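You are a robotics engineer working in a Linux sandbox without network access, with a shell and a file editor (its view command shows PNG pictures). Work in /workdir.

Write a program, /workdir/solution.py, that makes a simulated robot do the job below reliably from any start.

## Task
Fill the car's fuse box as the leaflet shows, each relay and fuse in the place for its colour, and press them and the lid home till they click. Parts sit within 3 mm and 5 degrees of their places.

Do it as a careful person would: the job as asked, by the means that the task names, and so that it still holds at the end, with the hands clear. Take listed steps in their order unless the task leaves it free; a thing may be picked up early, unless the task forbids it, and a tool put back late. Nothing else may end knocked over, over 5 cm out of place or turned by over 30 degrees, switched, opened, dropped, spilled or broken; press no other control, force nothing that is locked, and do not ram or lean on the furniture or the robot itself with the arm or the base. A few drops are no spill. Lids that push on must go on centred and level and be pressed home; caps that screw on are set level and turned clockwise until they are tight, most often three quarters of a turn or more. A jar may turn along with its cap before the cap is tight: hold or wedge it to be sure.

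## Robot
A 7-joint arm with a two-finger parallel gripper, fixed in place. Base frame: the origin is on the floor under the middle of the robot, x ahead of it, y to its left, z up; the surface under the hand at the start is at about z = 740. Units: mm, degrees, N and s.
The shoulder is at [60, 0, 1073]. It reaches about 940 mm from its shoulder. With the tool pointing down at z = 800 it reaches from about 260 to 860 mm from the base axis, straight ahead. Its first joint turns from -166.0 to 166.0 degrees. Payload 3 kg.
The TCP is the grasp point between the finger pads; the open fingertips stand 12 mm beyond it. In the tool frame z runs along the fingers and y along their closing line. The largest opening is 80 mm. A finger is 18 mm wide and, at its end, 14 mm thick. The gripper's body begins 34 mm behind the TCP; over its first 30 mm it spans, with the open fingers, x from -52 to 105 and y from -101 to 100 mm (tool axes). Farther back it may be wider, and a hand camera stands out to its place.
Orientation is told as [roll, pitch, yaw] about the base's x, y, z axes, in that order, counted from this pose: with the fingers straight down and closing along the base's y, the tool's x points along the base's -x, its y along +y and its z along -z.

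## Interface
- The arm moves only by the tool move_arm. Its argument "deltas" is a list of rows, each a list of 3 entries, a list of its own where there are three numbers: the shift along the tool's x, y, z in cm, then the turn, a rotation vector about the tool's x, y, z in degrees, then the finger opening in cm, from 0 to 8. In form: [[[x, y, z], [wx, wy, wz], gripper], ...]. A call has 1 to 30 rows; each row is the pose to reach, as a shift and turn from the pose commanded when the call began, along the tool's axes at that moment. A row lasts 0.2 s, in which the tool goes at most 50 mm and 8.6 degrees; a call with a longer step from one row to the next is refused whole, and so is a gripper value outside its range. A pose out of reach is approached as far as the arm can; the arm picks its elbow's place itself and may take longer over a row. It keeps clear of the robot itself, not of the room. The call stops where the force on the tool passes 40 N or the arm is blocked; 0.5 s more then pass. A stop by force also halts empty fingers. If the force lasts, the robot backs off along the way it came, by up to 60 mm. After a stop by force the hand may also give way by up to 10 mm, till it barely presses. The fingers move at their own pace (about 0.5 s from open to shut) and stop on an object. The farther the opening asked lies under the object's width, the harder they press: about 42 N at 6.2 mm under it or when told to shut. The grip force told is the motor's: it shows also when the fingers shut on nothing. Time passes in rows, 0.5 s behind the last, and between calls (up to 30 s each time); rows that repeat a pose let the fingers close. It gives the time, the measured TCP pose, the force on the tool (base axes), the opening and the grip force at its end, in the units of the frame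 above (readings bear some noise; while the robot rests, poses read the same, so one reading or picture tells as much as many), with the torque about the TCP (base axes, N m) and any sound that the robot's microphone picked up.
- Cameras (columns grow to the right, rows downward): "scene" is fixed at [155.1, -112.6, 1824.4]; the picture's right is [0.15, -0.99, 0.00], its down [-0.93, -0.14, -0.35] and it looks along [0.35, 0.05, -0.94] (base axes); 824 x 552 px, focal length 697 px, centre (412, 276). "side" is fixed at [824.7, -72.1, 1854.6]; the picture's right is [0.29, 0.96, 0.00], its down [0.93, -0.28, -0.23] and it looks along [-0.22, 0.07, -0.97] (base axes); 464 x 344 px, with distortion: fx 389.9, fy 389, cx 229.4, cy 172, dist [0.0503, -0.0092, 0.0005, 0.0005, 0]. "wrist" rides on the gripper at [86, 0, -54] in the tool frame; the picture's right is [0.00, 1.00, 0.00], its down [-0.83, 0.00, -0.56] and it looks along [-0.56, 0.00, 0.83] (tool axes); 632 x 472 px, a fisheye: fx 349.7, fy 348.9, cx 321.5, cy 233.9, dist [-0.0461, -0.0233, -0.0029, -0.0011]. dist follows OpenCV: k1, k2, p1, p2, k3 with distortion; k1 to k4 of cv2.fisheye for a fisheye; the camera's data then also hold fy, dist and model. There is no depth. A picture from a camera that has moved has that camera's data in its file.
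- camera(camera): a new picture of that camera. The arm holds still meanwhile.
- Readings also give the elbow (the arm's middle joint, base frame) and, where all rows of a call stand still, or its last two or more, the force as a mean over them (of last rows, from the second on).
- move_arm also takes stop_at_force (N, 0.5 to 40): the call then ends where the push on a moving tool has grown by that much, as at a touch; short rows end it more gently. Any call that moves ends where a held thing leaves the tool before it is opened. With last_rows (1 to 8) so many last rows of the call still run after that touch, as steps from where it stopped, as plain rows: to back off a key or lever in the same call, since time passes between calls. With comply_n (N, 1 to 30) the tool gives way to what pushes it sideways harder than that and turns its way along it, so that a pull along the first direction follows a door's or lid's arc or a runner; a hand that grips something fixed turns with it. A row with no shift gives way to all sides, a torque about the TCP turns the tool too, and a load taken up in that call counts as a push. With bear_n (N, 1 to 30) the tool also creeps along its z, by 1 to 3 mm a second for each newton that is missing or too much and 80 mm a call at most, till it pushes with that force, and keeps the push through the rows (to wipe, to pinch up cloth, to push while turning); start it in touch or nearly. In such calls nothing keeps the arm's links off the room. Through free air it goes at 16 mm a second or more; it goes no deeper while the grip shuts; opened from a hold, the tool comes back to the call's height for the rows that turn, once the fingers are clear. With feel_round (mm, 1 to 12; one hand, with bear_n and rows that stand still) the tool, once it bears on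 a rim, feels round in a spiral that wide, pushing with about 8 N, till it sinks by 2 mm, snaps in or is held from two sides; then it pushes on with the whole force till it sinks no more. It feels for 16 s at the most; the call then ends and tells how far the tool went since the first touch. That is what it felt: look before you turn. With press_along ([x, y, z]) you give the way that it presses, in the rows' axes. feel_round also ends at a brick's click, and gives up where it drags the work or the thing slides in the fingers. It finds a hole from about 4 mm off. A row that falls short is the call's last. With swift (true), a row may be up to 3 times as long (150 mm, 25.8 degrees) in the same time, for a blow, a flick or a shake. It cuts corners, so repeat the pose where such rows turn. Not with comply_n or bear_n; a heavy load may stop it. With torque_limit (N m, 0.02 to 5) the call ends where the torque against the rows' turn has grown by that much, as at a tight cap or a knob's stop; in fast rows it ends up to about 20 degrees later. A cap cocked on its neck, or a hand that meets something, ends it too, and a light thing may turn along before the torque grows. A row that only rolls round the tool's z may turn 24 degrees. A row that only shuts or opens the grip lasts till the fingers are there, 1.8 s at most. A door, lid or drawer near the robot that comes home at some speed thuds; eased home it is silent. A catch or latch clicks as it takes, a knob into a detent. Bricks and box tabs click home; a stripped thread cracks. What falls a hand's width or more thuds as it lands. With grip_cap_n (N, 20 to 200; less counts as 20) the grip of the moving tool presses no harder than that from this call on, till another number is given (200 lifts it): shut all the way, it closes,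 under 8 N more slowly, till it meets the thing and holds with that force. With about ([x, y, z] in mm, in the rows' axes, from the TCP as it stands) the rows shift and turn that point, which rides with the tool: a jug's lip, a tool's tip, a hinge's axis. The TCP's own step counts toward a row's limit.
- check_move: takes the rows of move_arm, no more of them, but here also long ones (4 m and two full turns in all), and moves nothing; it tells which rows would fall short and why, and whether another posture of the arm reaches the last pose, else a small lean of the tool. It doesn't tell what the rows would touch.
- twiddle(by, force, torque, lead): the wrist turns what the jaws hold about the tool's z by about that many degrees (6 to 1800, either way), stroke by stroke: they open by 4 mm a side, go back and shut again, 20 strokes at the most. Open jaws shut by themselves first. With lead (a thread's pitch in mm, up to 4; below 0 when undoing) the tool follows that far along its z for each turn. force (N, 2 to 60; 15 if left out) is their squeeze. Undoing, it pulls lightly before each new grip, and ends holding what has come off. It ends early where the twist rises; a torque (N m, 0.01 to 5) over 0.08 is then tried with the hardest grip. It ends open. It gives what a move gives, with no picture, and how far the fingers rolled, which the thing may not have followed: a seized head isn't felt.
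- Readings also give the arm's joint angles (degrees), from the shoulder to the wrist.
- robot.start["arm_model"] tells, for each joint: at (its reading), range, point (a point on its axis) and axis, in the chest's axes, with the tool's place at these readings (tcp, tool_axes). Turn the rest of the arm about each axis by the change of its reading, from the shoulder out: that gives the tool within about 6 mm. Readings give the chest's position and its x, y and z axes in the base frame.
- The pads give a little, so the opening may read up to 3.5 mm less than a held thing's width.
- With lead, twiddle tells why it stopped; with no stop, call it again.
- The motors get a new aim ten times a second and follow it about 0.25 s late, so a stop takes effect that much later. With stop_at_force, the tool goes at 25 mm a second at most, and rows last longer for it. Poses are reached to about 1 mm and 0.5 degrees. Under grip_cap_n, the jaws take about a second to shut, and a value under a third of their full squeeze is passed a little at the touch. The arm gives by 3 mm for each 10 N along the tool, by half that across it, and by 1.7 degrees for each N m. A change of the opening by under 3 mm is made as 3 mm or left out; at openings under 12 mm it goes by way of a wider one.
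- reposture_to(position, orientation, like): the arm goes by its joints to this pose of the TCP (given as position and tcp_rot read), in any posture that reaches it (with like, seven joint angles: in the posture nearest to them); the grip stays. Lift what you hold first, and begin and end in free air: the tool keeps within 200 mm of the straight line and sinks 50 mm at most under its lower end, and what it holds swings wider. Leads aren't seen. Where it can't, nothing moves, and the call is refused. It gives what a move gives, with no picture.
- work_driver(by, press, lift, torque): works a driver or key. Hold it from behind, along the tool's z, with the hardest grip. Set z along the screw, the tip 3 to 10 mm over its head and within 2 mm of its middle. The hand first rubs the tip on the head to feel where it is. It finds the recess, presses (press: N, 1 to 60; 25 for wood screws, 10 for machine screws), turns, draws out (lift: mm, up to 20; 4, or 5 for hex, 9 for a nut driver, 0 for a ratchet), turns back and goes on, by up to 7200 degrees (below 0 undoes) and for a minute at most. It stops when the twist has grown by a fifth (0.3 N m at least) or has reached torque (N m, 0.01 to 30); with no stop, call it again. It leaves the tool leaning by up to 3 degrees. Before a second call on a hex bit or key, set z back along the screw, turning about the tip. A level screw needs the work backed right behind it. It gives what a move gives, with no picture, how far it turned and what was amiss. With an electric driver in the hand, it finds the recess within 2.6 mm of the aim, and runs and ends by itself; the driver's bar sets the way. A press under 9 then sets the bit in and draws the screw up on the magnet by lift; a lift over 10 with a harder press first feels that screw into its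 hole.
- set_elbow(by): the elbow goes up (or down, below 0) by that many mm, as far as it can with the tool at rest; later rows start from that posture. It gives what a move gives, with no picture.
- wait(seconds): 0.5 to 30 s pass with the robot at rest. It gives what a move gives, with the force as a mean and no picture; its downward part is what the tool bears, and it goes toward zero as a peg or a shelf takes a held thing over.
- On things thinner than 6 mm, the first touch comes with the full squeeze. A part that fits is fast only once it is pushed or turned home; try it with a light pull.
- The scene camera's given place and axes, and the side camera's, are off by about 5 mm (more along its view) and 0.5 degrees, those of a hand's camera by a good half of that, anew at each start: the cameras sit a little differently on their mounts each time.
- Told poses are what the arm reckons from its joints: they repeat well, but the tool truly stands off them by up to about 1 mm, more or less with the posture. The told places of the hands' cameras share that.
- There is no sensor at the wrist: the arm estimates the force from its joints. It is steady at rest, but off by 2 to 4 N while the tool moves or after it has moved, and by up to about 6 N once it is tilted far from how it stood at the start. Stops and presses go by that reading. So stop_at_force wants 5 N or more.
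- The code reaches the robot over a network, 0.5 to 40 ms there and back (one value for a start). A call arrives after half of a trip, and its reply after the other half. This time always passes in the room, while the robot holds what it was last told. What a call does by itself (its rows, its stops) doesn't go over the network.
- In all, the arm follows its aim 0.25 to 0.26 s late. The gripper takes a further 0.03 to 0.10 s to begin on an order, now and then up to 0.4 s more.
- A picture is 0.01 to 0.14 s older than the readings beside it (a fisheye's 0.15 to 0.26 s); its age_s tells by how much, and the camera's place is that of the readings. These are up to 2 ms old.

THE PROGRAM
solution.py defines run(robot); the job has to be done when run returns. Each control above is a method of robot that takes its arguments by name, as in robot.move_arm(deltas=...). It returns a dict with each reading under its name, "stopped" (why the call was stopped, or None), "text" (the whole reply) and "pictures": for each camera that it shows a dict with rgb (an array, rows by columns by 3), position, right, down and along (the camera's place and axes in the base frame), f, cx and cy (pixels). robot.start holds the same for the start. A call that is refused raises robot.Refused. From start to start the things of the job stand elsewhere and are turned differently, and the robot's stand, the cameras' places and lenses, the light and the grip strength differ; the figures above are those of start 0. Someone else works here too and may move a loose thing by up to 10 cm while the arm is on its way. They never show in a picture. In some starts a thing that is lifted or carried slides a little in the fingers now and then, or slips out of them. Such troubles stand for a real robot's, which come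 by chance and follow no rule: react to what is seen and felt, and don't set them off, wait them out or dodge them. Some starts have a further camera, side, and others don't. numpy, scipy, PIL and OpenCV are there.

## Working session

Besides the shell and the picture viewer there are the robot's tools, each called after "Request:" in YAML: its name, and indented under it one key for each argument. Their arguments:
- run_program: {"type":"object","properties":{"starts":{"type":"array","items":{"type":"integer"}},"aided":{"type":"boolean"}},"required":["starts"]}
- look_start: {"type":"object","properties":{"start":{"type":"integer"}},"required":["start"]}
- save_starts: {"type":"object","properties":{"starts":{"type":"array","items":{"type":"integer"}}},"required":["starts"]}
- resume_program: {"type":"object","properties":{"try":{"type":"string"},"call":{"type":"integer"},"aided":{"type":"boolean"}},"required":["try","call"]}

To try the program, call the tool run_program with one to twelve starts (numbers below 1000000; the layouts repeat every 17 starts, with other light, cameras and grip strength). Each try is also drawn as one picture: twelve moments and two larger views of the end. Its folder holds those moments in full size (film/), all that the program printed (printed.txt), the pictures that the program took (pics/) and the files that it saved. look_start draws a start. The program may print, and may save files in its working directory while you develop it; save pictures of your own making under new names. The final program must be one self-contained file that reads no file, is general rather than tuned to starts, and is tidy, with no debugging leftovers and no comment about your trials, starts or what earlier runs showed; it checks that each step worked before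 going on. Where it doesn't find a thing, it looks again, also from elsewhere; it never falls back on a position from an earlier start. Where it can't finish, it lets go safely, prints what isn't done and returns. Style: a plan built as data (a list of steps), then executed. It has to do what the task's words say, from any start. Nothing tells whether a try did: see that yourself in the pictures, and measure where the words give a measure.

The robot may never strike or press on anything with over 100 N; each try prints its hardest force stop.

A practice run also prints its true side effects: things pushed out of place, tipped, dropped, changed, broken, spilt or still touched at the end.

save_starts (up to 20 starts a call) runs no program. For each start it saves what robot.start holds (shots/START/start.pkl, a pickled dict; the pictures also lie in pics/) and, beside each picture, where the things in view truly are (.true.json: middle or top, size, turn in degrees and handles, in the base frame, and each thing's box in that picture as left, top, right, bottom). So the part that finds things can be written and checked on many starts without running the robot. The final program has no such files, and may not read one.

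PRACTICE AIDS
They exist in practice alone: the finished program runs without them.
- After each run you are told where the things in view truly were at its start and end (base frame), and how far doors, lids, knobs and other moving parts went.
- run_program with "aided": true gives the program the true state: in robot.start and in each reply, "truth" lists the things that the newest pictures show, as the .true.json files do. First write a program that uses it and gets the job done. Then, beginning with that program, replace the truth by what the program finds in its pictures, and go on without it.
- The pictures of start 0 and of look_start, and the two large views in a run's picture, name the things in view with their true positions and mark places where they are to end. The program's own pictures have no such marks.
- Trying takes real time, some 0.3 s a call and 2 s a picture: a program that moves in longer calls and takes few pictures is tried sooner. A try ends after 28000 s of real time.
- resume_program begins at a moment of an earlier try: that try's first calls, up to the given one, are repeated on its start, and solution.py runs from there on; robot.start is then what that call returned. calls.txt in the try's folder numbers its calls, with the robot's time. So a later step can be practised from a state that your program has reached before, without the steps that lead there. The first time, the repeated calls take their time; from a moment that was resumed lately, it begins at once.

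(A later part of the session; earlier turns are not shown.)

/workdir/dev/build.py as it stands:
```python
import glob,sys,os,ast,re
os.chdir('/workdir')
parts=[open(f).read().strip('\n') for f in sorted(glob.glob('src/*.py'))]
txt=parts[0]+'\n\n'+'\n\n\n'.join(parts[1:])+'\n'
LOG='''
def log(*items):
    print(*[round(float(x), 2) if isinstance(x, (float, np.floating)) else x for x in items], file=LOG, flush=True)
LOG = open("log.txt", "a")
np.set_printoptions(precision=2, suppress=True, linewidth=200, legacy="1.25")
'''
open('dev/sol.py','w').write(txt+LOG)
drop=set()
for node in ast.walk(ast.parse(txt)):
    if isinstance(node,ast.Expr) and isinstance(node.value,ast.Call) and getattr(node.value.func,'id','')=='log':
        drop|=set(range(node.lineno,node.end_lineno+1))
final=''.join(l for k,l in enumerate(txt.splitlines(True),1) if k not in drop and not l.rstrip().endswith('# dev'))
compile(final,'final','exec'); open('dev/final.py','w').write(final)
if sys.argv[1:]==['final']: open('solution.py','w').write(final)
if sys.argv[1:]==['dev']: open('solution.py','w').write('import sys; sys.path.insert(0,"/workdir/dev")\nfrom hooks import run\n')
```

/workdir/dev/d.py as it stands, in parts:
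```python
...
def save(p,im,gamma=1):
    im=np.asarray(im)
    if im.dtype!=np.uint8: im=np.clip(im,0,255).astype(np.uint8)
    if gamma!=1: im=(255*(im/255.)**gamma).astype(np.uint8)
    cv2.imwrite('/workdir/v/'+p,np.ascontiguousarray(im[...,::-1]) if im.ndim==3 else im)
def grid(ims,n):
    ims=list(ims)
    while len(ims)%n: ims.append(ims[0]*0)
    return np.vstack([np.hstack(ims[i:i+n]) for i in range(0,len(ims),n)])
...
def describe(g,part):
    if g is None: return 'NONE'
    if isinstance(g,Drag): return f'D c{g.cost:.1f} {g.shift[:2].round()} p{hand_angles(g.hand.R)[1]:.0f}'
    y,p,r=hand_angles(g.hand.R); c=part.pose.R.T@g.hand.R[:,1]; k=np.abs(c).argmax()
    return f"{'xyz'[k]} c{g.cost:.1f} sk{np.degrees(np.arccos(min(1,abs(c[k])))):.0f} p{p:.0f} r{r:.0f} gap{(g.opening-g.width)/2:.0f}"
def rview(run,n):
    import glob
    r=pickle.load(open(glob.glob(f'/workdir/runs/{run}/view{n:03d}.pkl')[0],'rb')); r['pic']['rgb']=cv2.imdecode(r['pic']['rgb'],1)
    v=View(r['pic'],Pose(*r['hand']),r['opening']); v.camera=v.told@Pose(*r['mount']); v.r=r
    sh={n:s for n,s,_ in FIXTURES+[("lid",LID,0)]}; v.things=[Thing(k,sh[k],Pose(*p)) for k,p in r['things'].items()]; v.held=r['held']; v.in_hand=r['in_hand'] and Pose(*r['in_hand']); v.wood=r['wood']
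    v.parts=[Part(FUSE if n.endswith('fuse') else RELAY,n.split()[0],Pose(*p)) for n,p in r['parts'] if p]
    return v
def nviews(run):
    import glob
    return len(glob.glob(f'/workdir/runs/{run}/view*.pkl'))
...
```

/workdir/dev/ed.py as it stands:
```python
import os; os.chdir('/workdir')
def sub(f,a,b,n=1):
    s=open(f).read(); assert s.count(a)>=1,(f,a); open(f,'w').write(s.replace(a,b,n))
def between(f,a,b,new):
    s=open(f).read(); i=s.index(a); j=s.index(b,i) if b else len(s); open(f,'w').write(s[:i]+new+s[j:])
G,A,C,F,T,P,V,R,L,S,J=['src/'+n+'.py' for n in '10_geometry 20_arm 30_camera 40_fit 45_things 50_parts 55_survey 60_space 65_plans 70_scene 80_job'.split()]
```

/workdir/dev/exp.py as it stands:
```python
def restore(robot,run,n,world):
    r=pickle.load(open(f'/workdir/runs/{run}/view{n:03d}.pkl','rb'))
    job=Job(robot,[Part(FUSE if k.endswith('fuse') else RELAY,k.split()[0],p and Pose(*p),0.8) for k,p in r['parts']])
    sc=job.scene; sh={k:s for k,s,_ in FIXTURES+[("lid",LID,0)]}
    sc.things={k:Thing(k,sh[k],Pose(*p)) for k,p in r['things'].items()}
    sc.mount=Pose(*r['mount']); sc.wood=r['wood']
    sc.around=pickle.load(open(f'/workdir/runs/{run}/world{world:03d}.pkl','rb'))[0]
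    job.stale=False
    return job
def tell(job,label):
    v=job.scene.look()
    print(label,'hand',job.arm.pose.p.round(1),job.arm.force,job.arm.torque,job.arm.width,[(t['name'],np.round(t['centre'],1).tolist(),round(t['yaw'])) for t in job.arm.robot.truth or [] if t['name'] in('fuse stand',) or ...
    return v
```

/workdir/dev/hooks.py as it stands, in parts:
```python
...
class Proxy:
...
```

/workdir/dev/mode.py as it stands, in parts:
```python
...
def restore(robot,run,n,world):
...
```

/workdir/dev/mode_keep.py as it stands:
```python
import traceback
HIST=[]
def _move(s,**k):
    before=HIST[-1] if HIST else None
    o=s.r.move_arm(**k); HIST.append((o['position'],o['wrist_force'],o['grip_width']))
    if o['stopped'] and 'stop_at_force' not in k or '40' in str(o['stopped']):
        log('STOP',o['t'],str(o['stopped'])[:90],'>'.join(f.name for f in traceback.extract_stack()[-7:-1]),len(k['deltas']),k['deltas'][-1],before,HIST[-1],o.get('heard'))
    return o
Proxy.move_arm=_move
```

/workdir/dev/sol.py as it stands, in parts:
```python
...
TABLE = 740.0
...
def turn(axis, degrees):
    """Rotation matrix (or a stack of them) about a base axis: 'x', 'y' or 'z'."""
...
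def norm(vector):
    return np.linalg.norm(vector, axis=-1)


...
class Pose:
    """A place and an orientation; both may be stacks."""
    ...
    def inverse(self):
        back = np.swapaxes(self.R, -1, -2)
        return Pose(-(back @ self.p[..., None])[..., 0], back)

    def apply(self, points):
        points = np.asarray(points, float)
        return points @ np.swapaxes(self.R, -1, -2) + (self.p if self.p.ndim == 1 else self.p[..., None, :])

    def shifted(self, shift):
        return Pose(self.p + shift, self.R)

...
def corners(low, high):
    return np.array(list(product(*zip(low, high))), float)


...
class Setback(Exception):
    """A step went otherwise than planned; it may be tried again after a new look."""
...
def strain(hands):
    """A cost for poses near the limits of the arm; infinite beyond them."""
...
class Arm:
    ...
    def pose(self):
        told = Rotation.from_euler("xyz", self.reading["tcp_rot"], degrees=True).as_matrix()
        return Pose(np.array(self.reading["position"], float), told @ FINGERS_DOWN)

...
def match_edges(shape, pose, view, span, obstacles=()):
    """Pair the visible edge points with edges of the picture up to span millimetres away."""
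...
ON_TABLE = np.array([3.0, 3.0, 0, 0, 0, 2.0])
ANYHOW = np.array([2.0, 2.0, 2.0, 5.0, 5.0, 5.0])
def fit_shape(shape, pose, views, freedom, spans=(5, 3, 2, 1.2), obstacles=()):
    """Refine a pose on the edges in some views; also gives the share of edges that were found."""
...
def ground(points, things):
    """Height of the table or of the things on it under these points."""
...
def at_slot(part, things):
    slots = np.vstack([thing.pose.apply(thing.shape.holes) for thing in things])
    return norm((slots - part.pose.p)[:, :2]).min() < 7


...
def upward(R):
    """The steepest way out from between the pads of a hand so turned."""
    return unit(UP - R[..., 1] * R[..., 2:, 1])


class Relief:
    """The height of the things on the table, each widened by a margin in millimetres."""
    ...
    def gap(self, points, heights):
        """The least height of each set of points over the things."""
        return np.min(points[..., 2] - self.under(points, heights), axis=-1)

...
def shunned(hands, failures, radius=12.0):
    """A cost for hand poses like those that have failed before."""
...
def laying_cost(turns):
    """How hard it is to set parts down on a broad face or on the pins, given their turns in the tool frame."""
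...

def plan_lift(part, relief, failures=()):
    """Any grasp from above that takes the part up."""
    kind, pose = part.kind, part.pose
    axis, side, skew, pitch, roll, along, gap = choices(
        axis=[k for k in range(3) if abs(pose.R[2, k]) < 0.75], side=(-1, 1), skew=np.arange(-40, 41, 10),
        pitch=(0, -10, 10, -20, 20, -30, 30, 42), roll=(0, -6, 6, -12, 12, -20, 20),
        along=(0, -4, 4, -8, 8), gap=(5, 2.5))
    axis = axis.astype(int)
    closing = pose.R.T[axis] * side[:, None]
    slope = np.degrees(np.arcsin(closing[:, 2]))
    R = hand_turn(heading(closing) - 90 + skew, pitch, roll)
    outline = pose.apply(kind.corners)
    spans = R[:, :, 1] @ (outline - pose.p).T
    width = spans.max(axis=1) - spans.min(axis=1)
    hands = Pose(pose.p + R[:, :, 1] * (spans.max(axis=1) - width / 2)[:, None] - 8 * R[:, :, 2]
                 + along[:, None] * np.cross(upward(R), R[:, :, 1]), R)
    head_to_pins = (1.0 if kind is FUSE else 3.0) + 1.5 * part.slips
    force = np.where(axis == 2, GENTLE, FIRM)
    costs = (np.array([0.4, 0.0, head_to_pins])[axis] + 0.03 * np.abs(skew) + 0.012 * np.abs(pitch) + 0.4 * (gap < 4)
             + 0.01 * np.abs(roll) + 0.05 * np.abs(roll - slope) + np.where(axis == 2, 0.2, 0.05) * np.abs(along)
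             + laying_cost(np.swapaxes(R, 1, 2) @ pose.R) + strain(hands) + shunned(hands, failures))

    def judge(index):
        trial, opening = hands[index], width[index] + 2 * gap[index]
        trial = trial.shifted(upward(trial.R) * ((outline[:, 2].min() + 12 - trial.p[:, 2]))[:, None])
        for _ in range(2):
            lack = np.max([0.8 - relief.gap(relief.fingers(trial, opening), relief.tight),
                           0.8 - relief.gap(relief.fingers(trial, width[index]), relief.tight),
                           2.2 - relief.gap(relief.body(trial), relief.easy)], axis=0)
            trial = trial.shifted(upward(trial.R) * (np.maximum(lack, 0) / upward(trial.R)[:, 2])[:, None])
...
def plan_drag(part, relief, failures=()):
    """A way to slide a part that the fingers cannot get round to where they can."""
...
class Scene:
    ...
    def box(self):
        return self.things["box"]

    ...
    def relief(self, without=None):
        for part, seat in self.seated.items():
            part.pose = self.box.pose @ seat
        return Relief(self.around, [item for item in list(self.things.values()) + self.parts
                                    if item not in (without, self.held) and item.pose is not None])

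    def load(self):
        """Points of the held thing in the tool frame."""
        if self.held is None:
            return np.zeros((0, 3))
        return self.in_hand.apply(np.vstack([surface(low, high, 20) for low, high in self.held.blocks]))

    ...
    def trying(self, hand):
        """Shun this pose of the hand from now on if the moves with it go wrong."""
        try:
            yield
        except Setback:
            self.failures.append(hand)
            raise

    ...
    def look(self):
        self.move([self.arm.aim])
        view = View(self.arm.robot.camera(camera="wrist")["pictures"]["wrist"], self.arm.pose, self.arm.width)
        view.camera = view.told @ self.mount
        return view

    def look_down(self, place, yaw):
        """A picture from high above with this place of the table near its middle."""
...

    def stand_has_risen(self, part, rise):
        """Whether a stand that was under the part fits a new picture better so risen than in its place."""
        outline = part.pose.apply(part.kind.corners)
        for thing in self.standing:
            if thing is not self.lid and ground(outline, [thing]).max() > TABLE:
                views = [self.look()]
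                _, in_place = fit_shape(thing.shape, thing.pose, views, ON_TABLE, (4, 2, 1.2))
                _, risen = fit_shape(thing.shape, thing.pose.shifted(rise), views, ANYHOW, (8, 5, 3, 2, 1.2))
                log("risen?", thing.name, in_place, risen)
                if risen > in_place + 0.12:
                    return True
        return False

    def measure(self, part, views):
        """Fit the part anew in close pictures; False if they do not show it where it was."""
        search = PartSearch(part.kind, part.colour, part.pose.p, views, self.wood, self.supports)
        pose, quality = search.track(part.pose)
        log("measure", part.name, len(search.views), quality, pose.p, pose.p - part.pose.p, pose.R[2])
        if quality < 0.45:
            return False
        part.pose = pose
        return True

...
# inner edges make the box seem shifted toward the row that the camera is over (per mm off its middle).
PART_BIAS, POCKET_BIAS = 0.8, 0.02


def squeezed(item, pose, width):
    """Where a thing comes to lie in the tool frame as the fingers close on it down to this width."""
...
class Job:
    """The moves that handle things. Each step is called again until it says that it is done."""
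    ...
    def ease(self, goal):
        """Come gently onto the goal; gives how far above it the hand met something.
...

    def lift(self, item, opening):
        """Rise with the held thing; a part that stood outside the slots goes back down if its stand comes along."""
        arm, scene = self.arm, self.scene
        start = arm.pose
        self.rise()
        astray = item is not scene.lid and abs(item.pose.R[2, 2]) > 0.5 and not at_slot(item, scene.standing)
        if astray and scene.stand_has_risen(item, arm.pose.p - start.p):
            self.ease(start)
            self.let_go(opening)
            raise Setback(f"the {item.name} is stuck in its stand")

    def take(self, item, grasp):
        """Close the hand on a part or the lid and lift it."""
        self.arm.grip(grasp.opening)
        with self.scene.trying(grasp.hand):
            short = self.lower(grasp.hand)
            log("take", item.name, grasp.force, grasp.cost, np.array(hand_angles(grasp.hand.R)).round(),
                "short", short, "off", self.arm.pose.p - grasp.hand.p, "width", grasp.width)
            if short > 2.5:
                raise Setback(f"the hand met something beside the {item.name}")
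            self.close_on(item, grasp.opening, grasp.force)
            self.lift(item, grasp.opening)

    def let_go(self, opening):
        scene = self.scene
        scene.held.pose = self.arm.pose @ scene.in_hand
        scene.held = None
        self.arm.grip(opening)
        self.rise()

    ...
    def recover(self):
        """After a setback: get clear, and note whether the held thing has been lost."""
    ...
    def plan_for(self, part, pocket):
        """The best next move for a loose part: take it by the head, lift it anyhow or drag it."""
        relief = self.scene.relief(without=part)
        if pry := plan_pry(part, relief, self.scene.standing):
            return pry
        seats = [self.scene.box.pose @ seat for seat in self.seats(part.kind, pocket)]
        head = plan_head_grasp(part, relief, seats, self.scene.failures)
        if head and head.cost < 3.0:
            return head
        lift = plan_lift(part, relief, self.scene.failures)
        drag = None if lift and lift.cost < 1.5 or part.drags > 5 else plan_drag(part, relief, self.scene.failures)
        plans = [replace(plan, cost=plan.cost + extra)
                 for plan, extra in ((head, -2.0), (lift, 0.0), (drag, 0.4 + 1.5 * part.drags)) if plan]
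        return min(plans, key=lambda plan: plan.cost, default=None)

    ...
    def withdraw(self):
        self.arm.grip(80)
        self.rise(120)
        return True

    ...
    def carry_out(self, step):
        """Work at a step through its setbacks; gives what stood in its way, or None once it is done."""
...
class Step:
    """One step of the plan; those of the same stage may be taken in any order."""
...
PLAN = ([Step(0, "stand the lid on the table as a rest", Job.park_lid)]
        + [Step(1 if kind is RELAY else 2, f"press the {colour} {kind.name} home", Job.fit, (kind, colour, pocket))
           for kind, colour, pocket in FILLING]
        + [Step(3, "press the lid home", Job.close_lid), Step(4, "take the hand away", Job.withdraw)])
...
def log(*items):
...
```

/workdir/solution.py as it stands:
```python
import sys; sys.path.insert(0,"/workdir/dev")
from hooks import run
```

```bash
cd /workdir/dev; cat > t3.py <<'E'
from ed import *
sub(L if False else 'src/65_plans.py','''    costs = (np.array([0.4, 0.0, head_to_pins])[axis] + 0.03 * np.abs(skew) + 0.012 * np.abs(pitch) + 0.4 * (gap < 4)
''','''    swung_pins = Pose(pose.p + 0 * closing, turn("z", skew) @ pose.R).apply(corners(*kind.prongs))
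    wedging = (skew != 0) & (relief.gap(swung_pins, relief.tight) < -6)
    costs = (np.array([0.4, 0.0, head_to_pins])[axis] + 0.03 * np.abs(skew) + 0.012 * np.abs(pitch) + 0.4 * (gap < 4)
''')
sub('src/65_plans.py','''             + laying_cost(np.swapaxes(R, 1, 2) @ pose.R) + strain(hands) + shunned(hands, failures))
''','''             + laying_cost(np.swapaxes(R, 1, 2) @ pose.R) + WEDGE * wedging + strain(hands) + shunned(hands, failures))
''')
sub('src/65_plans.py','def plan_lift(','WEDGE = 3.0\n\n\ndef plan_lift(')
E
python3 t3.py; cd ..; python3 dev/build.py dev; cd dev; cat > t4.py <<'E'
from d import *
import sol,glob,re
from multiprocessing import Pool
num=lambda s:[float(x) for x in re.findall(r'-?\d+\.?\d*',s)]
def work(f):
    out=[]
    run=f.split('/')[3]
    L=open(f).read().split('\n'); W=sorted(glob.glob(f'/workdir/runs/{run}/world*.pkl'))
    for i,l in enumerate(L):
        if l.startswith('view'): n=int(l.split()[1])
        if l.startswith('take') and 'lid' not in l:
            name=' '.join(l.split()[1:3])
            m=[x for x in L[max(0,i-14):i] if x.startswith('measure '+name)]
            if not m: continue
            p=np.array(num(m[0])[2:5])
            if p[2]>770: continue
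            v=rview(run,n); part=min([q for q in v.parts if q.name==name],key=lambda q:norm(q.pose.p-p)); part.pose=Pose(p,part.pose.R)
            if abs(part.pose.R[2,2])>.6: continue
            w=[x for x in W if int(x[-7:-4])<=n]
            if not w: continue
            S=pickle.load(open(w[-1],'rb'))[0]
            rel=Relief(S,v.things+[q for q in v.parts if q is not part])
            if rel.gap(part.pose.apply(corners(*part.kind.prongs)),rel.wide)>-6: continue
            sol.WEDGE=0; a=plan_lift(part,rel)
            sol.WEDGE=3; b=plan_lift(part,rel)
            if a and (b is None or b.cost>a.cost+1e-6):
                dr=plan_drag(part,rel)
                out.append(f"{int(run.split('start')[1])%17:2d} {run} {n} {name} z{part.pose.apply([0,0,-part.kind.tip])[2]-740:.0f} | {describe(a,part)} | {describe(b,part)} | {describe(dr,part)} | {l[len(name)+5:][:34]}")
    return out
if __name__=='__main__':
    fs=[f for f in sorted(glob.glob('/workdir/runs/0[3-6]*/log.txt')) if '034'<=f.split('/')[3][:3]<='062']
    for l in sorted(sum(Pool(4).map(work,fs,1),[])): print(l)
E
nproc; time python3 t4.py
```

```text
2
 2 061_start3011 68 red fuse z11 | y c3.1 sk40 p-10 r0 gap5 | y c3.8 sk30 p-10 r0 gap5 | D c4.5 [35.  0.] p22 |  200.0 3.08 [ 49. -10.   0.] short
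 3 051_start2009 44 black relay z10 | y c3.2 sk31 p-0 r6 gap5 | z c3.5 sk0 p0 r0 gap2 | D c1.9 [-70.   0.] p0 |  200.0 0.3 [-4.  0.  0.] short 0.0
 4 035_start1007 45 black relay z11 | y c2.8 sk30 p0 r0 gap5 | z c3.1 sk0 p0 r0 gap5 | D c2.1 [-45. -54.] p0 |  200.0 0.94 [30. -0.  6.] short 0.
 4 040_start1024 39 black relay z11 | y c2.8 sk30 p0 r0 gap5 | z c3.1 sk0 p0 r0 gap5 | D c2.2 [24. 66.] p0 |  200.0 0.78 [30. 20.  0.] short 0.
 4 040_start1024 56 orange fuse z10 | y c2.9 sk11 p20 r6 gap5 | y c3.3 sk4 p-10 r-6 gap5 | D c1.7 [-18. -30.] p0 |  200.0 0.51 [34.  0.  0.] short 0.
 4 051_start2010 45 black relay z11 | y c2.8 sk30 p0 r0 gap5 | z c3.1 sk0 p0 r0 gap5 | D c2.2 [24. 66.] p0 |  200.0 0.78 [30. 20. -0.] short 0.
 4 061_start2010 39 black relay z10 | y c2.9 sk40 p0 r0 gap5 | z c3.1 sk0 p0 r0 gap5 | D c2.2 [24. 66.] p0 |  200.0 0.78 [30. 20.  0.] short 0.
 4 061_start2010 56 orange fuse z9 | y c2.5 sk11 p-10 r-6 gap5 | y c2.6 sk5 p0 r-6 gap5 | D c1.6 [-12. -33.] p0 |  200.0 0.1 [-145.    0.    0.] sho
 4 062_start2010 39 black relay z11 | y c2.8 sk30 p0 r0 gap5 | z c3.1 sk0 p0 r0 gap5 | D c2.2 [24. 66.] p0 |  200.0 0.78 [30. 20. -0.] short 0.
 4 062_start2010 56 orange fuse z9 | y c3.8 sk12 p10 r6 gap5 | y c4.3 sk6 p10 r6 gap5 | D c1.7 [-32. -38.] p0 |  200.0 0.1 [-144.    0.    0.] sho
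 4 062_start4016 39 black relay z11 | y c2.8 sk40 p0 r0 gap5 | z c3.1 sk0 p0 r0 gap5 | D c2.2 [24. 66.] p0 |  200.0 0.84 [-161.  -20.    0.] sh
 4 062_start4016 81 yellow fuse z10 | y c2.1 sk20 p-10 r0 gap5 | y c2.2 sk7 p-10 r-6 gap5 | D c3.5 [27. 22.] p22 |  200.0 2.62 [ 60. -10.   6.] short
 5 035_start1008 58 blue fuse z10 | y c3.9 sk10 p-10 r0 gap5 | y c6.9 sk10 p-10 r0 gap5 | D c3.1 [-82. -48.] p-12 |  200.0 0.68 [136.   0.   0.] short
 5 051_start2011 52 blue fuse z10 | y c4.1 sk10 p-20 r0 gap5 | y c7.1 sk10 p-20 r0 gap5 | D c3.1 [-82. -48.] p-12 |  200.0 0.44 [134.   0.   0.] short
 6 035_start1009 68 green fuse z11 | y c0.5 sk10 p10 r0 gap5 | y c0.6 sk0 p0 r0 gap5 | D c1.7 [-25. -43.] p0 |  200.0 0.43 [132.  10.   0.] short
 6 054_start23 70 green fuse z10 | y c0.6 sk10 p10 r0 gap5 | y c0.6 sk1 p0 r0 gap5 | D c1.7 [-47. -17.] p0 |  200.0 0.55 [132.  10.   0.] short
 9 035_start1012 77 red fuse z9 | y c3.1 sk40 p10 r0 gap5 | z c4.6 sk31 p10 r-0 gap5 | D c5.5 [-13. -15.] p22 |  200.0 3.57 [120.  10.   0.] short
11 035_start1014 85 orange fuse z10 | y c1.4 sk30 p0 r0 gap5 | y c2.1 sk40 p0 r0 gap5 | D c1.6 [-34.   6.] p0 |  200.0 1.38 [11.  0.  0.] short 0.
14 034_start1000 93 green fuse z5 | y c2.8 sk30 p10 r0 gap5 | y c3.1 sk40 p0 r0 gap5 | D c1.6 [-22.  27.] p0 |  200.0 2.82 [41. 10.  0.] short 0.
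14 051_start2003 93 green fuse z5 | y c3.0 sk30 p0 r0 gap5 | y c3.1 sk40 p0 r0 gap5 | D c1.6 [-22.  27.] p0 |  200.0 3.0 [38.  0.  0.] short 0.0
16 034_start1002 102 orange fuse z4 | y c0.8 sk10 p10 r0 gap5 | y c1.6 sk1 p20 r0 gap2 | D c5.0 [-95.   0.] p0 |  200.0 0.54 [90. 10.  0.] short 0.
16 051_start2005 99 orange fuse z3 | y c0.8 sk10 p10 r0 gap5 | y c1.8 sk1 p0 r0 gap2 | D c5.1 [-95.   0.] p0 |  200.0 0.54 [90. 10.  0.] short 0.
real	3m28.178s
user	6m47.544s
sys	0m3.170s
```

```bash
cd /workdir/dev; cat > t3.py <<'E'
from ed import *
PL='src/65_plans.py'
sub(PL,'''    swung_pins = Pose(pose.p + 0 * closing, turn("z", skew) @ pose.R).apply(corners(*kind.prongs))
    wedging = (skew != 0) & (relief.gap(swung_pins, relief.tight) < -6)
''','''    swung = Pose(pose.p, turn("z", np.outer((0.5, 1), skew)) @ pose.R).apply(corners(*kind.prongs))
    wedging = (skew != 0) & (relief.gap(swung, relief.tight).min(axis=0) < -6)
''')
sub(PL,'WEDGE * wedging','3.0 * wedging')
sub(PL,'WEDGE = 3.0\n\n\ndef plan_lift(','def plan_lift(')
sub(PL,'''    """Any grasp from above that takes the part up."""''','''    """Any grasp from above that takes the part up; a skew one swings the pins, which may wedge them into a stand."""''')
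E
python3 t3.py; cd ..; python3 dev/build.py dev; cd dev; cat > t5.py <<'E'
from d import *
import sol,glob,re
from multiprocessing import Pool
num=lambda s:[float(x) for x in re.findall(r'-?\d+\.?\d*',s)]
def test(v,th):
    rise=35*upward(v.hand.R); sp=(8,5,3,2,1.2)
    a,qa=fit_shape(th.shape,th.pose,[v],ON_TABLE,sp); b,qb=fit_shape(th.shape,th.pose.shifted(rise),[v],ANYHOW,sp)
    m=match_edges(th.shape,th.pose,v,1); 
    return qa,qb,len(m.index) if m else 0
def work(f):
    out=[]
    run=f.split('/')[3]
    L=open(f).read().split('\n')
    for i,l in enumerate(L):
        if l.startswith('view'): n=int(l.split()[1])
        if l.startswith('take') and 'lid' not in l:
            name=' '.join(l.split()[1:3])
            m=[x for x in L[max(0,i-14):i] if x.startswith('measure '+name)]
            if not m: continue
            p=np.array(num(m[0])[2:5])
            if p[2]>788: continue
            v=rview(run,n); part=min([q for q in v.parts if q.name==name],key=lambda q:norm(q.pose.p-p)); part.pose=Pose(p,part.pose.R)
            pins=part.pose.apply(corners(*part.kind.prongs))
            if part.pose.R[2,2]>.5 and at_slot(part,v.things): continue
            for th in v.things:
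                g=ground(pins,[th])
                if th.name!='lid' and np.any((g>TABLE)&(g>pins[:,2]-3)):
                    qa,qb,k=test(v,th); out.append((qb-qa,f"{int(run.split('start')[1])%17:2d} {run} {n} {name} {th.name} up{part.pose.R[2,2]:.1f} {qa:.2f} {qb:.2f} n{k}"))
    return out
if __name__=='__main__':
    fs=[f for f in sorted(glob.glob('/workdir/runs/0[3-6]*/log.txt')) if '034'<=f.split('/')[3][:3]<='062']
    R=sorted(sum(Pool(2).map(work,fs,1),[]),reverse=True); print(len(R))
    for _,l in R[:14]: print(l)
    print('n small',sorted(int(l.split('n')[-1]) for _,l in R)[:30])
    for n in range(4):
        v=rview('063_start4016',n); print(n,test(v,[t for t in v.things if t.name=='fuse stand'][0]))
E
time python3 t5.py
```

```text
70
16 034_start1002 63 blue fuse fuse stand up-0.0 0.00 0.00 n0
14 051_start2003 56 yellow fuse box up0.0 0.00 0.00 n0
14 034_start1000 58 yellow fuse box up0.0 0.00 0.00 n0
13 051_start2002 40 black relay relay stand up0.0 0.00 0.00 n0
 5 054_start1008 86 green fuse fuse stand up0.0 0.00 0.00 n0
 5 054_start1008 19 white relay relay stand up-0.0 0.00 0.00 n0
 4 036_start21 540 green fuse fuse stand up1.0 0.33 0.22 n313
16 034_start1002 102 orange fuse box up0.2 0.51 0.39 n270
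 6 054_start23 70 green fuse fuse stand up-0.2 0.57 0.43 n70
 5 035_start1008 19 white relay relay stand up-0.0 0.17 0.00 n6
 6 035_start1009 68 green fuse fuse stand up-0.2 0.67 0.47 n71
 4 036_start1007 16 green fuse fuse stand up1.0 0.71 0.50 n131
 4 051_start2010 62 orange fuse fuse stand up-0.1 0.53 0.31 n142
 4 062_start2010 56 orange fuse fuse stand up-0.1 0.82 0.59 n88
n small [0, 0, 0, 0, 0, 0, 6, 36, 47, 50, 55, 57, 58, 58, 59, 68, 69, 70, 71, 71, 72, 73, 73, 73, 79, 88, 91, 107, 109, 114]
0 (0.3370372405148724, 0.0, 45)
1 (0.5727952031918286, 0.0, 42)
2 (0.13836817604259477, 0.7709912044291057, 57)
3 (0.4866173219019504, 0.0, 46)
real	0m13.172s
user	0m24.393s
sys	0m0.599s
```

```bash
cd /workdir/dev; cat > t3.py <<'E'
from ed import *
between(S,'    def stand_has_risen','    def measure(self','''    def stand_has_risen(self, part, rise):
        """Whether a stand that the part's pins bore on, outside of its slots, has come up with it."""
        if part.pose.R[2, 2] > 0.5 and at_slot(part, self.standing):
            return False
        pins, spans = part.pose.apply(corners(*part.kind.prongs)), (8, 5, 3, 2, 1.2)
        for thing in self.standing:
            floor = ground(pins, [thing])
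            if thing is not self.lid and np.any((floor > TABLE) & (floor > pins[:, 2] - 3)):
                views = [self.look()]
                _, in_place = fit_shape(thing.shape, thing.pose, views, ON_TABLE, spans)
                _, risen = fit_shape(thing.shape, thing.pose.shifted(rise), views, ANYHOW, spans)
                log("risen?", thing.name, in_place, risen)
                if risen > in_place + 0.12:
                    return True
        return False

''')
between(J,'    def lift(self','    def take(self','''    def lift(self, item, opening):
        """Rise with the held thing; a part goes back down if a stand comes along on its pins."""
        arm, scene = self.arm, self.scene
        start = arm.pose
        self.rise()
        if item is not scene.lid and scene.stand_has_risen(item, arm.pose.p - start.p):
            self.ease(start)
            self.let_go(opening)
            item.drags = MOST_DRAGS
            raise Setback(f"the {item.name} is stuck in its stand")

''')
sub(J,'''        drag = None if lift and lift.cost < 1.5 or part.drags > 5 else plan_drag(part, relief, self.scene.failures)
''','''        may_drag = part.drags < MOST_DRAGS and not (lift and lift.cost < 1.5)
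        drag = plan_drag(part, relief, self.scene.failures) if may_drag else None
''')
sub(J,'PART_BIAS, POCKET_BIAS = 0.8, 0.02\n','PART_BIAS, POCKET_BIAS = 0.8, 0.02\nMOST_DRAGS = 6\n')
E
python3 t3.py; cd ..; python3 dev/build.py dev; cat dev/mode_keep.py dev/exp.py > dev/mode.py; cat >> dev/mode.py <<'E'
def run(robot):
    job=restore(Proxy(robot),'062_start4016',81,11); arm,sc=job.arm,job.scene
    arm.opening=0
    for p in sc.parts:
        if p.pose.p[2]>785 and norm((p.pose.p-sc.box.pose.p)[:2])<100: sc.seated[p]=sc.box.pose.inverse()@p.pose
    part=min([p for p in sc.parts if p.pose],key=lambda p:norm(p.pose.p-arm.pose.p))
    sc.held,sc.in_hand=part,squeezed(part,arm.pose.inverse()@part.pose,arm.width)
    try:
        with sc.trying(arm.pose): job.lift(part,47)
    except Setback as e: log('!!!!!',e); job.recover()
    _co=job.carry_out
    step=PLAN[10]; print(step.title)
    job.in_work=part
    _fit=Job.fit
    def fit(self,*a):
        self.in_work=self.in_work or part
        return _fit(self,*a)
    print(job.carry_out(Step(2,step.title,fit,step.arguments)))
    job.withdraw(); sc.look_down(sc.things['fuse stand'].pose.p,60)
E
```

```text
(no output)
```

Request:
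resume_program:
  try: "062_start4016"
  call: 763

```text
start 4016: the program ran to its end; ended at 1282 s after 166 calls; force stops 0; side effects: none; picture: runs/065_start4016/film.png
truly, at the start (base frame, mm): fuse box middle [459.0, 528.0, 765.0], turned -117.0 degrees; blue fuse middle [315.0, 739.0, 767.0], turned -45.0 degrees; orange fuse middle [238.0, 661.0, 747.0], turned -146.0 degrees; yellow fuse middle [406.0, 716.0, 747.0], turned -141.0 degrees; green fuse middle [376.0, 766.0, 744.0], turned -176.0 degrees; yellow fuse middle [231.0, 774.0, 749.0], turned 143.0 degrees; red fuse middle [197.0, 683.0, 744.0], turned 19.0 degrees; green fuse middle [338.0, 611.0, 768.0], turned -135.0 degrees; orange fuse middle [381.0, 634.0, 749.0], turned -45.0 degrees; white relay middle [752.0, 238.0, 758.0], turned -40.0 degrees; black relay middle [555.0, 378.0, 750.0], turned 29.0 degrees; blue relay middle [647.0, 457.0, 756.0], turned 135.0 degrees; black relay middle [728.0, 151.0, 750.0], turned 142.0 degrees; green relay middle [651.0, 276.0, 768.0], turned -45.0 degrees; clear lid middle [812.0, 354.0, 779.0], turned 160.0 degrees; fuse stand middle [308.0, 704.0, 751.0], turned -45.0 degrees
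truly, at the end (base frame, mm): fuse box middle [459.0, 528.0, 765.0], turned -117.0 degrees; blue fuse middle [471.0, 605.0, 789.0], turned -117.0 degrees; orange fuse middle [461.0, 586.0, 789.0], turned -117.0 degrees; yellow fuse middle [432.0, 530.0, 789.0], turned 63.0 degrees; green fuse middle [442.0, 549.0, 789.0], turned -117.0 degrees; yellow fuse middle [452.0, 567.0, 789.0], turned -117.0 degrees; red fuse middle [197.0, 683.0, 744.0], turned 33.0 degrees; green fuse middle [351.0, 605.0, 772.0], turned -129.0 degrees; orange fuse middle [394.0, 626.0, 744.0], turned -65.0 degrees; white relay middle [518.0, 574.0, 793.0], turned -117.0 degrees; black relay middle [472.0, 483.0, 792.0], turned -117.0 degrees; blue relay middle [487.0, 514.0, 792.0], turned -117.0 degrees; black relay middle [503.0, 544.0, 792.0], turned -117.0 degrees; green relay middle [456.0, 453.0, 793.0], turned -117.0 degrees; clear lid middle [408.0, 240.0, 772.0], turned -44.0 degrees; fuse stand middle [310.0, 693.0, 756.0], turned -39.0 degrees
press the yellow fuse home
None
```

```bash
cd /workdir; grep -v "^view\|push\|  box\|^check" runs/065_start4016/log.txt | cut -c1-170; cd dev; cat > t1.py <<'E'
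from d import *
N=nviews('065_start4016')
ims=[]
for n in list(range(0,5))+[N-1]:
    v=rview('065_start4016',n); im=v.rgb.astype(np.uint8).copy(); cv2.putText(im,str(n),(5,20),0,.7,(255,255,0),2); ims.append(im)
save('a.png',grid(ims,3))
E
python3 t1.py
```

```text
risen? fuse stand 0.13 0.58
  touch 8 4.1 [-0.9 -1.2  0.4]
!!!!! the yellow fuse is stuck in its stand
!!!!! the fuse stand is not where it was [409.8 719.1 830. ] [-0.8 -0.1 -0.8] 0.41

found box [459.75 529.41 740.  ] -117.32 0.62
found fuse stand [313.12 700.31 740.  ] 140.06 0.53
found relay stand [704.59 329.66 740.  ] -44.99 0.88
mount [0.31 1.59 5.07] [ 0.15 -0.08 -0.05] 11
found box [459.63 529.14 740.  ] -117.32 0.65
found fuse stand [311.   693.96 740.  ] 141.3 0.46
found relay stand [704.48 329.61 740.  ] -45.0 0.83
mount [0.3  1.59 5.07] [ 0.15 -0.08 -0.05] 11
found box [459.72 529.13 740.  ] -117.31 0.65
found fuse stand [310.93 693.96 740.  ] 141.35 0.43
found relay stand [704.45 329.6  740.  ] -45.0 0.83
mount [0.37 1.71 5.03] [ 0.17 -0.09 -0.05] 15
found box [459.73 529.15 740.  ] -117.32 0.65
found fuse stand [310.9  694.06 740.  ] 141.35 0.41
found relay stand [704.44 329.61 740.  ] -45.0 0.84
mount [0.39 1.65 5.02] [ 0.16 -0.1  -0.05] 19
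found box [459.73 529.14 740.  ] -117.32 0.65
found fuse stand [310.9  694.06 740.  ] 141.35 0.41
found relay stand [704.43 329.6  740.  ] -45.0 0.84
mount [0.39 1.65 5.03] [ 0.16 -0.1  -0.05] 19
found lid [407.06 237.97 739.83] 135.11 [-0.    0.01  1.  ] [0.6]
search [('yellow fuse', array([409., 724., 747.]), 0.65), ('green fuse', array([352., 606., 779.]), 0.57), ('red fuse', array([204., 686., 745.]), 0.61), ('orange fuse', 
measure yellow fuse 2 0.55 [408.84 724.1  746.87] [0.33 0.   0.31] [-0.98 -0.03 -0.19]
take yellow fuse 200.0 1.57 [-116.   10.    0.] short 0.0 off [ 0.13 -0.06  0.02] width 29.37
  width 28.4 [-1.5 -3.1 -0.3]
risen? fuse stand 0.52 0.25
  held yellow fuse 0.75 [-6.25  1.29  7.5 ] [-2.43  1.29  0.72] [-0.23 -0.42 -0.06] 0.0
lay yellow fuse 0.29 [135.  21.   0.] short 0.24
measure yellow fuse 2 0.79 [440.98 168.42 792.79] [ 4.11  2.77 -1.18] [-1. -0. -0.]
take yellow fuse 200.0 0.8 [-45.  84.   0.] short 0.0 off [ 0.26 -0.71 -0.69] width 29.0
  width 28.4 [-0.5 -1.7 -1.1]
  held yellow fuse 0.77 [-6.85 -0.48 11.33] [-1.66 -0.48  0.5 ] [-0.12  0.1  -0.34] 0.0
  held yellow fuse 0.74 [-6.89  0.3  11.54] [-0.05  0.77  0.22] [ 0.09  0.82 -0.51] 0.0
insert yellow fuse [62. -6. -0.] [429.8  524.95 805.3 ]
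  press [-0.1  -0.35  0.6 ] [ 0.4 -0.7 12.9] 28.4 ['snap'] None
```

View /workdir/v/a.png

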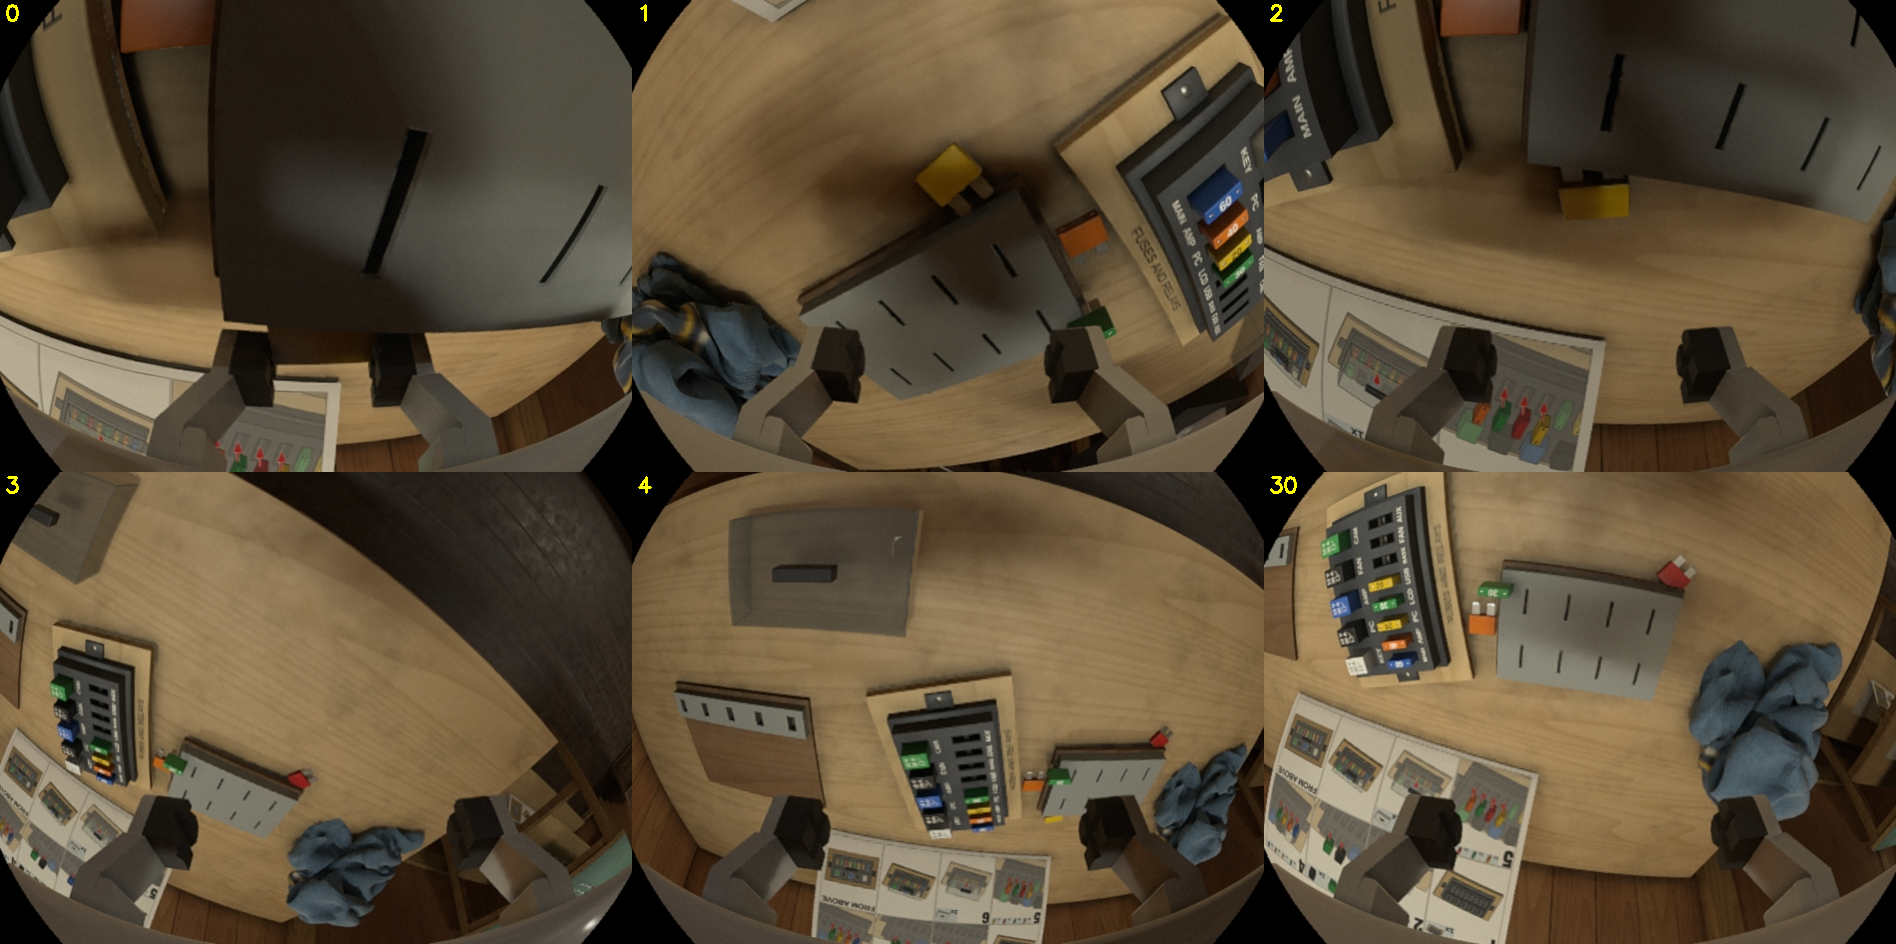

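```bash
cd /workdir; cp dev/mode_keep.py dev/mode.py; python3 dev/build.py dev; cat dev/sum.sh; cat dev/check_end.py
```

```text
#!/bin/bash
for f in /workdir/runs/$1/log.txt; do echo "--- $(basename $(dirname $f)) views $(grep -c '^view' $f) elbow-calls $(grep -c '^elbow' $f) drags $(grep -c '^drag' $f) lays $(grep -c '^lay' $f)"; awk '/^view/{v=$2} /^!!!!!|^reach|^put down/{print v": "$0}' $f | sed 's/  */ /g; s/!!!!! //' | cut -c1-${2:-110} | head -${3:-14}; done
import numpy as np
# box x y yaw | fuses (listing order) x y | relays x y | lid x y
D={
1017:"400 -439 -149|451 -381 324 -456 379 -424 343 -445 415 -402 361 -434 397 -413 433 -392|475 -432 387 -484 416 -467 446 -449 358 -501|400 -439",
1018:"556 428 125|617 381 533 502 569 451 581 433 593 416 557 468 546 485 605 399|568 354 548 382 530 410 510 438 491 466|556 428",
1019:"661 -35 -173|731 -3 710 -5 689 -8 606 -18 648 -13 627 -15 668 -10 585 -20|732 -59 699 -63 665 -67 631 -71 597 -75|661 -35",
1020:"605 20 -90|581 93 580 72 581 51 581 30 580 9 581 -12 581 -33 580 -54|637 88 637 54 637 20 637 -14 637 -48|605 20",
1021:"491 397 26|436 343 568 407 474 361 493 371 511 380 530 389 549 399 455 352|416 395 508 440 477 426 447 410 538 455|491 397",
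1022:"578 398 41|538 331 554 345 569 359 585 373 601 387 617 400 633 414 649 428|505 377 582 444 557 422 531 399 608 466|578 398",
1023:"605 -130 -90|581 -56 581 -203 581 -98 581 -119 581 -140 581 -161 581 -182 581 -77|637 -62 637 -164 637 -130 637 -96 637 -198|605 -130",
1024:"459 528 -117|471 605 462 586 433 530 442 549 452 567 423 511 414 493 404 474|519 574 472 484 488 514 503 544 457 453|459 528",
1025:"414 512 -45|345 548 449 443 404 488 389 503 374 518 419 473 434 458 360 533|388 583 461 511 436 535 412 559 484 487|414 512",
1026:"603 415 -64|550 471 614 339 568 433 577 414 586 395 595 376 604 357 559 452|603 490 647 398 632 429 617 459 662 368|603 415",
1027:"665 66 -90|641 140 641 119 641 98 641 77 641 56 641 35 640 14 640 -7|697 134 696 32 697 66 698 100 697 -2|665 66",
1028:"605 -80 -90|580 -6 580 -153 580 -48 580 -132 581 -90 580 -111 581 -69 581 -27|636 -12 637 -114 636 -80 636 -46 636 -148|605 -80",
1029:"484 513 -45|415 547 519 443 475 488 460 503 445 518 490 473 505 458 430 532|459 584 483 559 507 535 531 511 555 487|484 513",
1030:"605 -130 -90|581 -56 581 -203 581 -140 581 -119 581 -98 581 -161 581 -182 581 -77|637 -62 637 -164 637 -130 637 -96 637 -198|605 -130",
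1031:"605 -15 0|531 -38 552 -39 615 -39 594 -39 573 -39 636 -39 657 -39 678 -39|537 17 639 17 605 17 571 17 673 17|605 -15",
1032:"484 442 -45|415 477 430 462 475 417 504 388 445 447 489 402 460 432 519 373|459 513 483 488 507 465 531 440 555 416|484 442",
1033:"484 442 -45|415 477 519 373 475 417 504 388 445 447 489 402 460 432 430 462|459 513 483 489 507 464 531 440 555 416|484 442",
}
F=["blue","orange","yellow","green","yellow","red","green","orange"];R=["white","black","blue","black","green"]
for s,t in D.items():
    b,f,r,l=[np.array(x.split(),float) for x in t.split("|")]
    a=np.radians(b[2]);M=np.array([[np.cos(a),-np.sin(a)],[np.sin(a),np.cos(a)]])
    worst=0;ok=True
    for pts,cols,pk in((f,F,[(21*(k-3.5),-24) for k in range(8)]),(r,R,[(34*(k-2),32) for k in range(5)])):
        q=(pts.reshape(-1,2)-b[:2])@M;d=np.linalg.norm(q[:,None]-np.array(pk),axis=2);j=d.argmin(1)
        ok&=len(set(j))==len(cols) and all(cols[i]==cols[k] for i,k in enumerate(j));worst=max(worst,d.min(1).max())
    print(s,"colours right" if ok else "WRONG","worst %.1f mm"%worst,"lid off %.1f"%np.linalg.norm(l-b[:2]))
```

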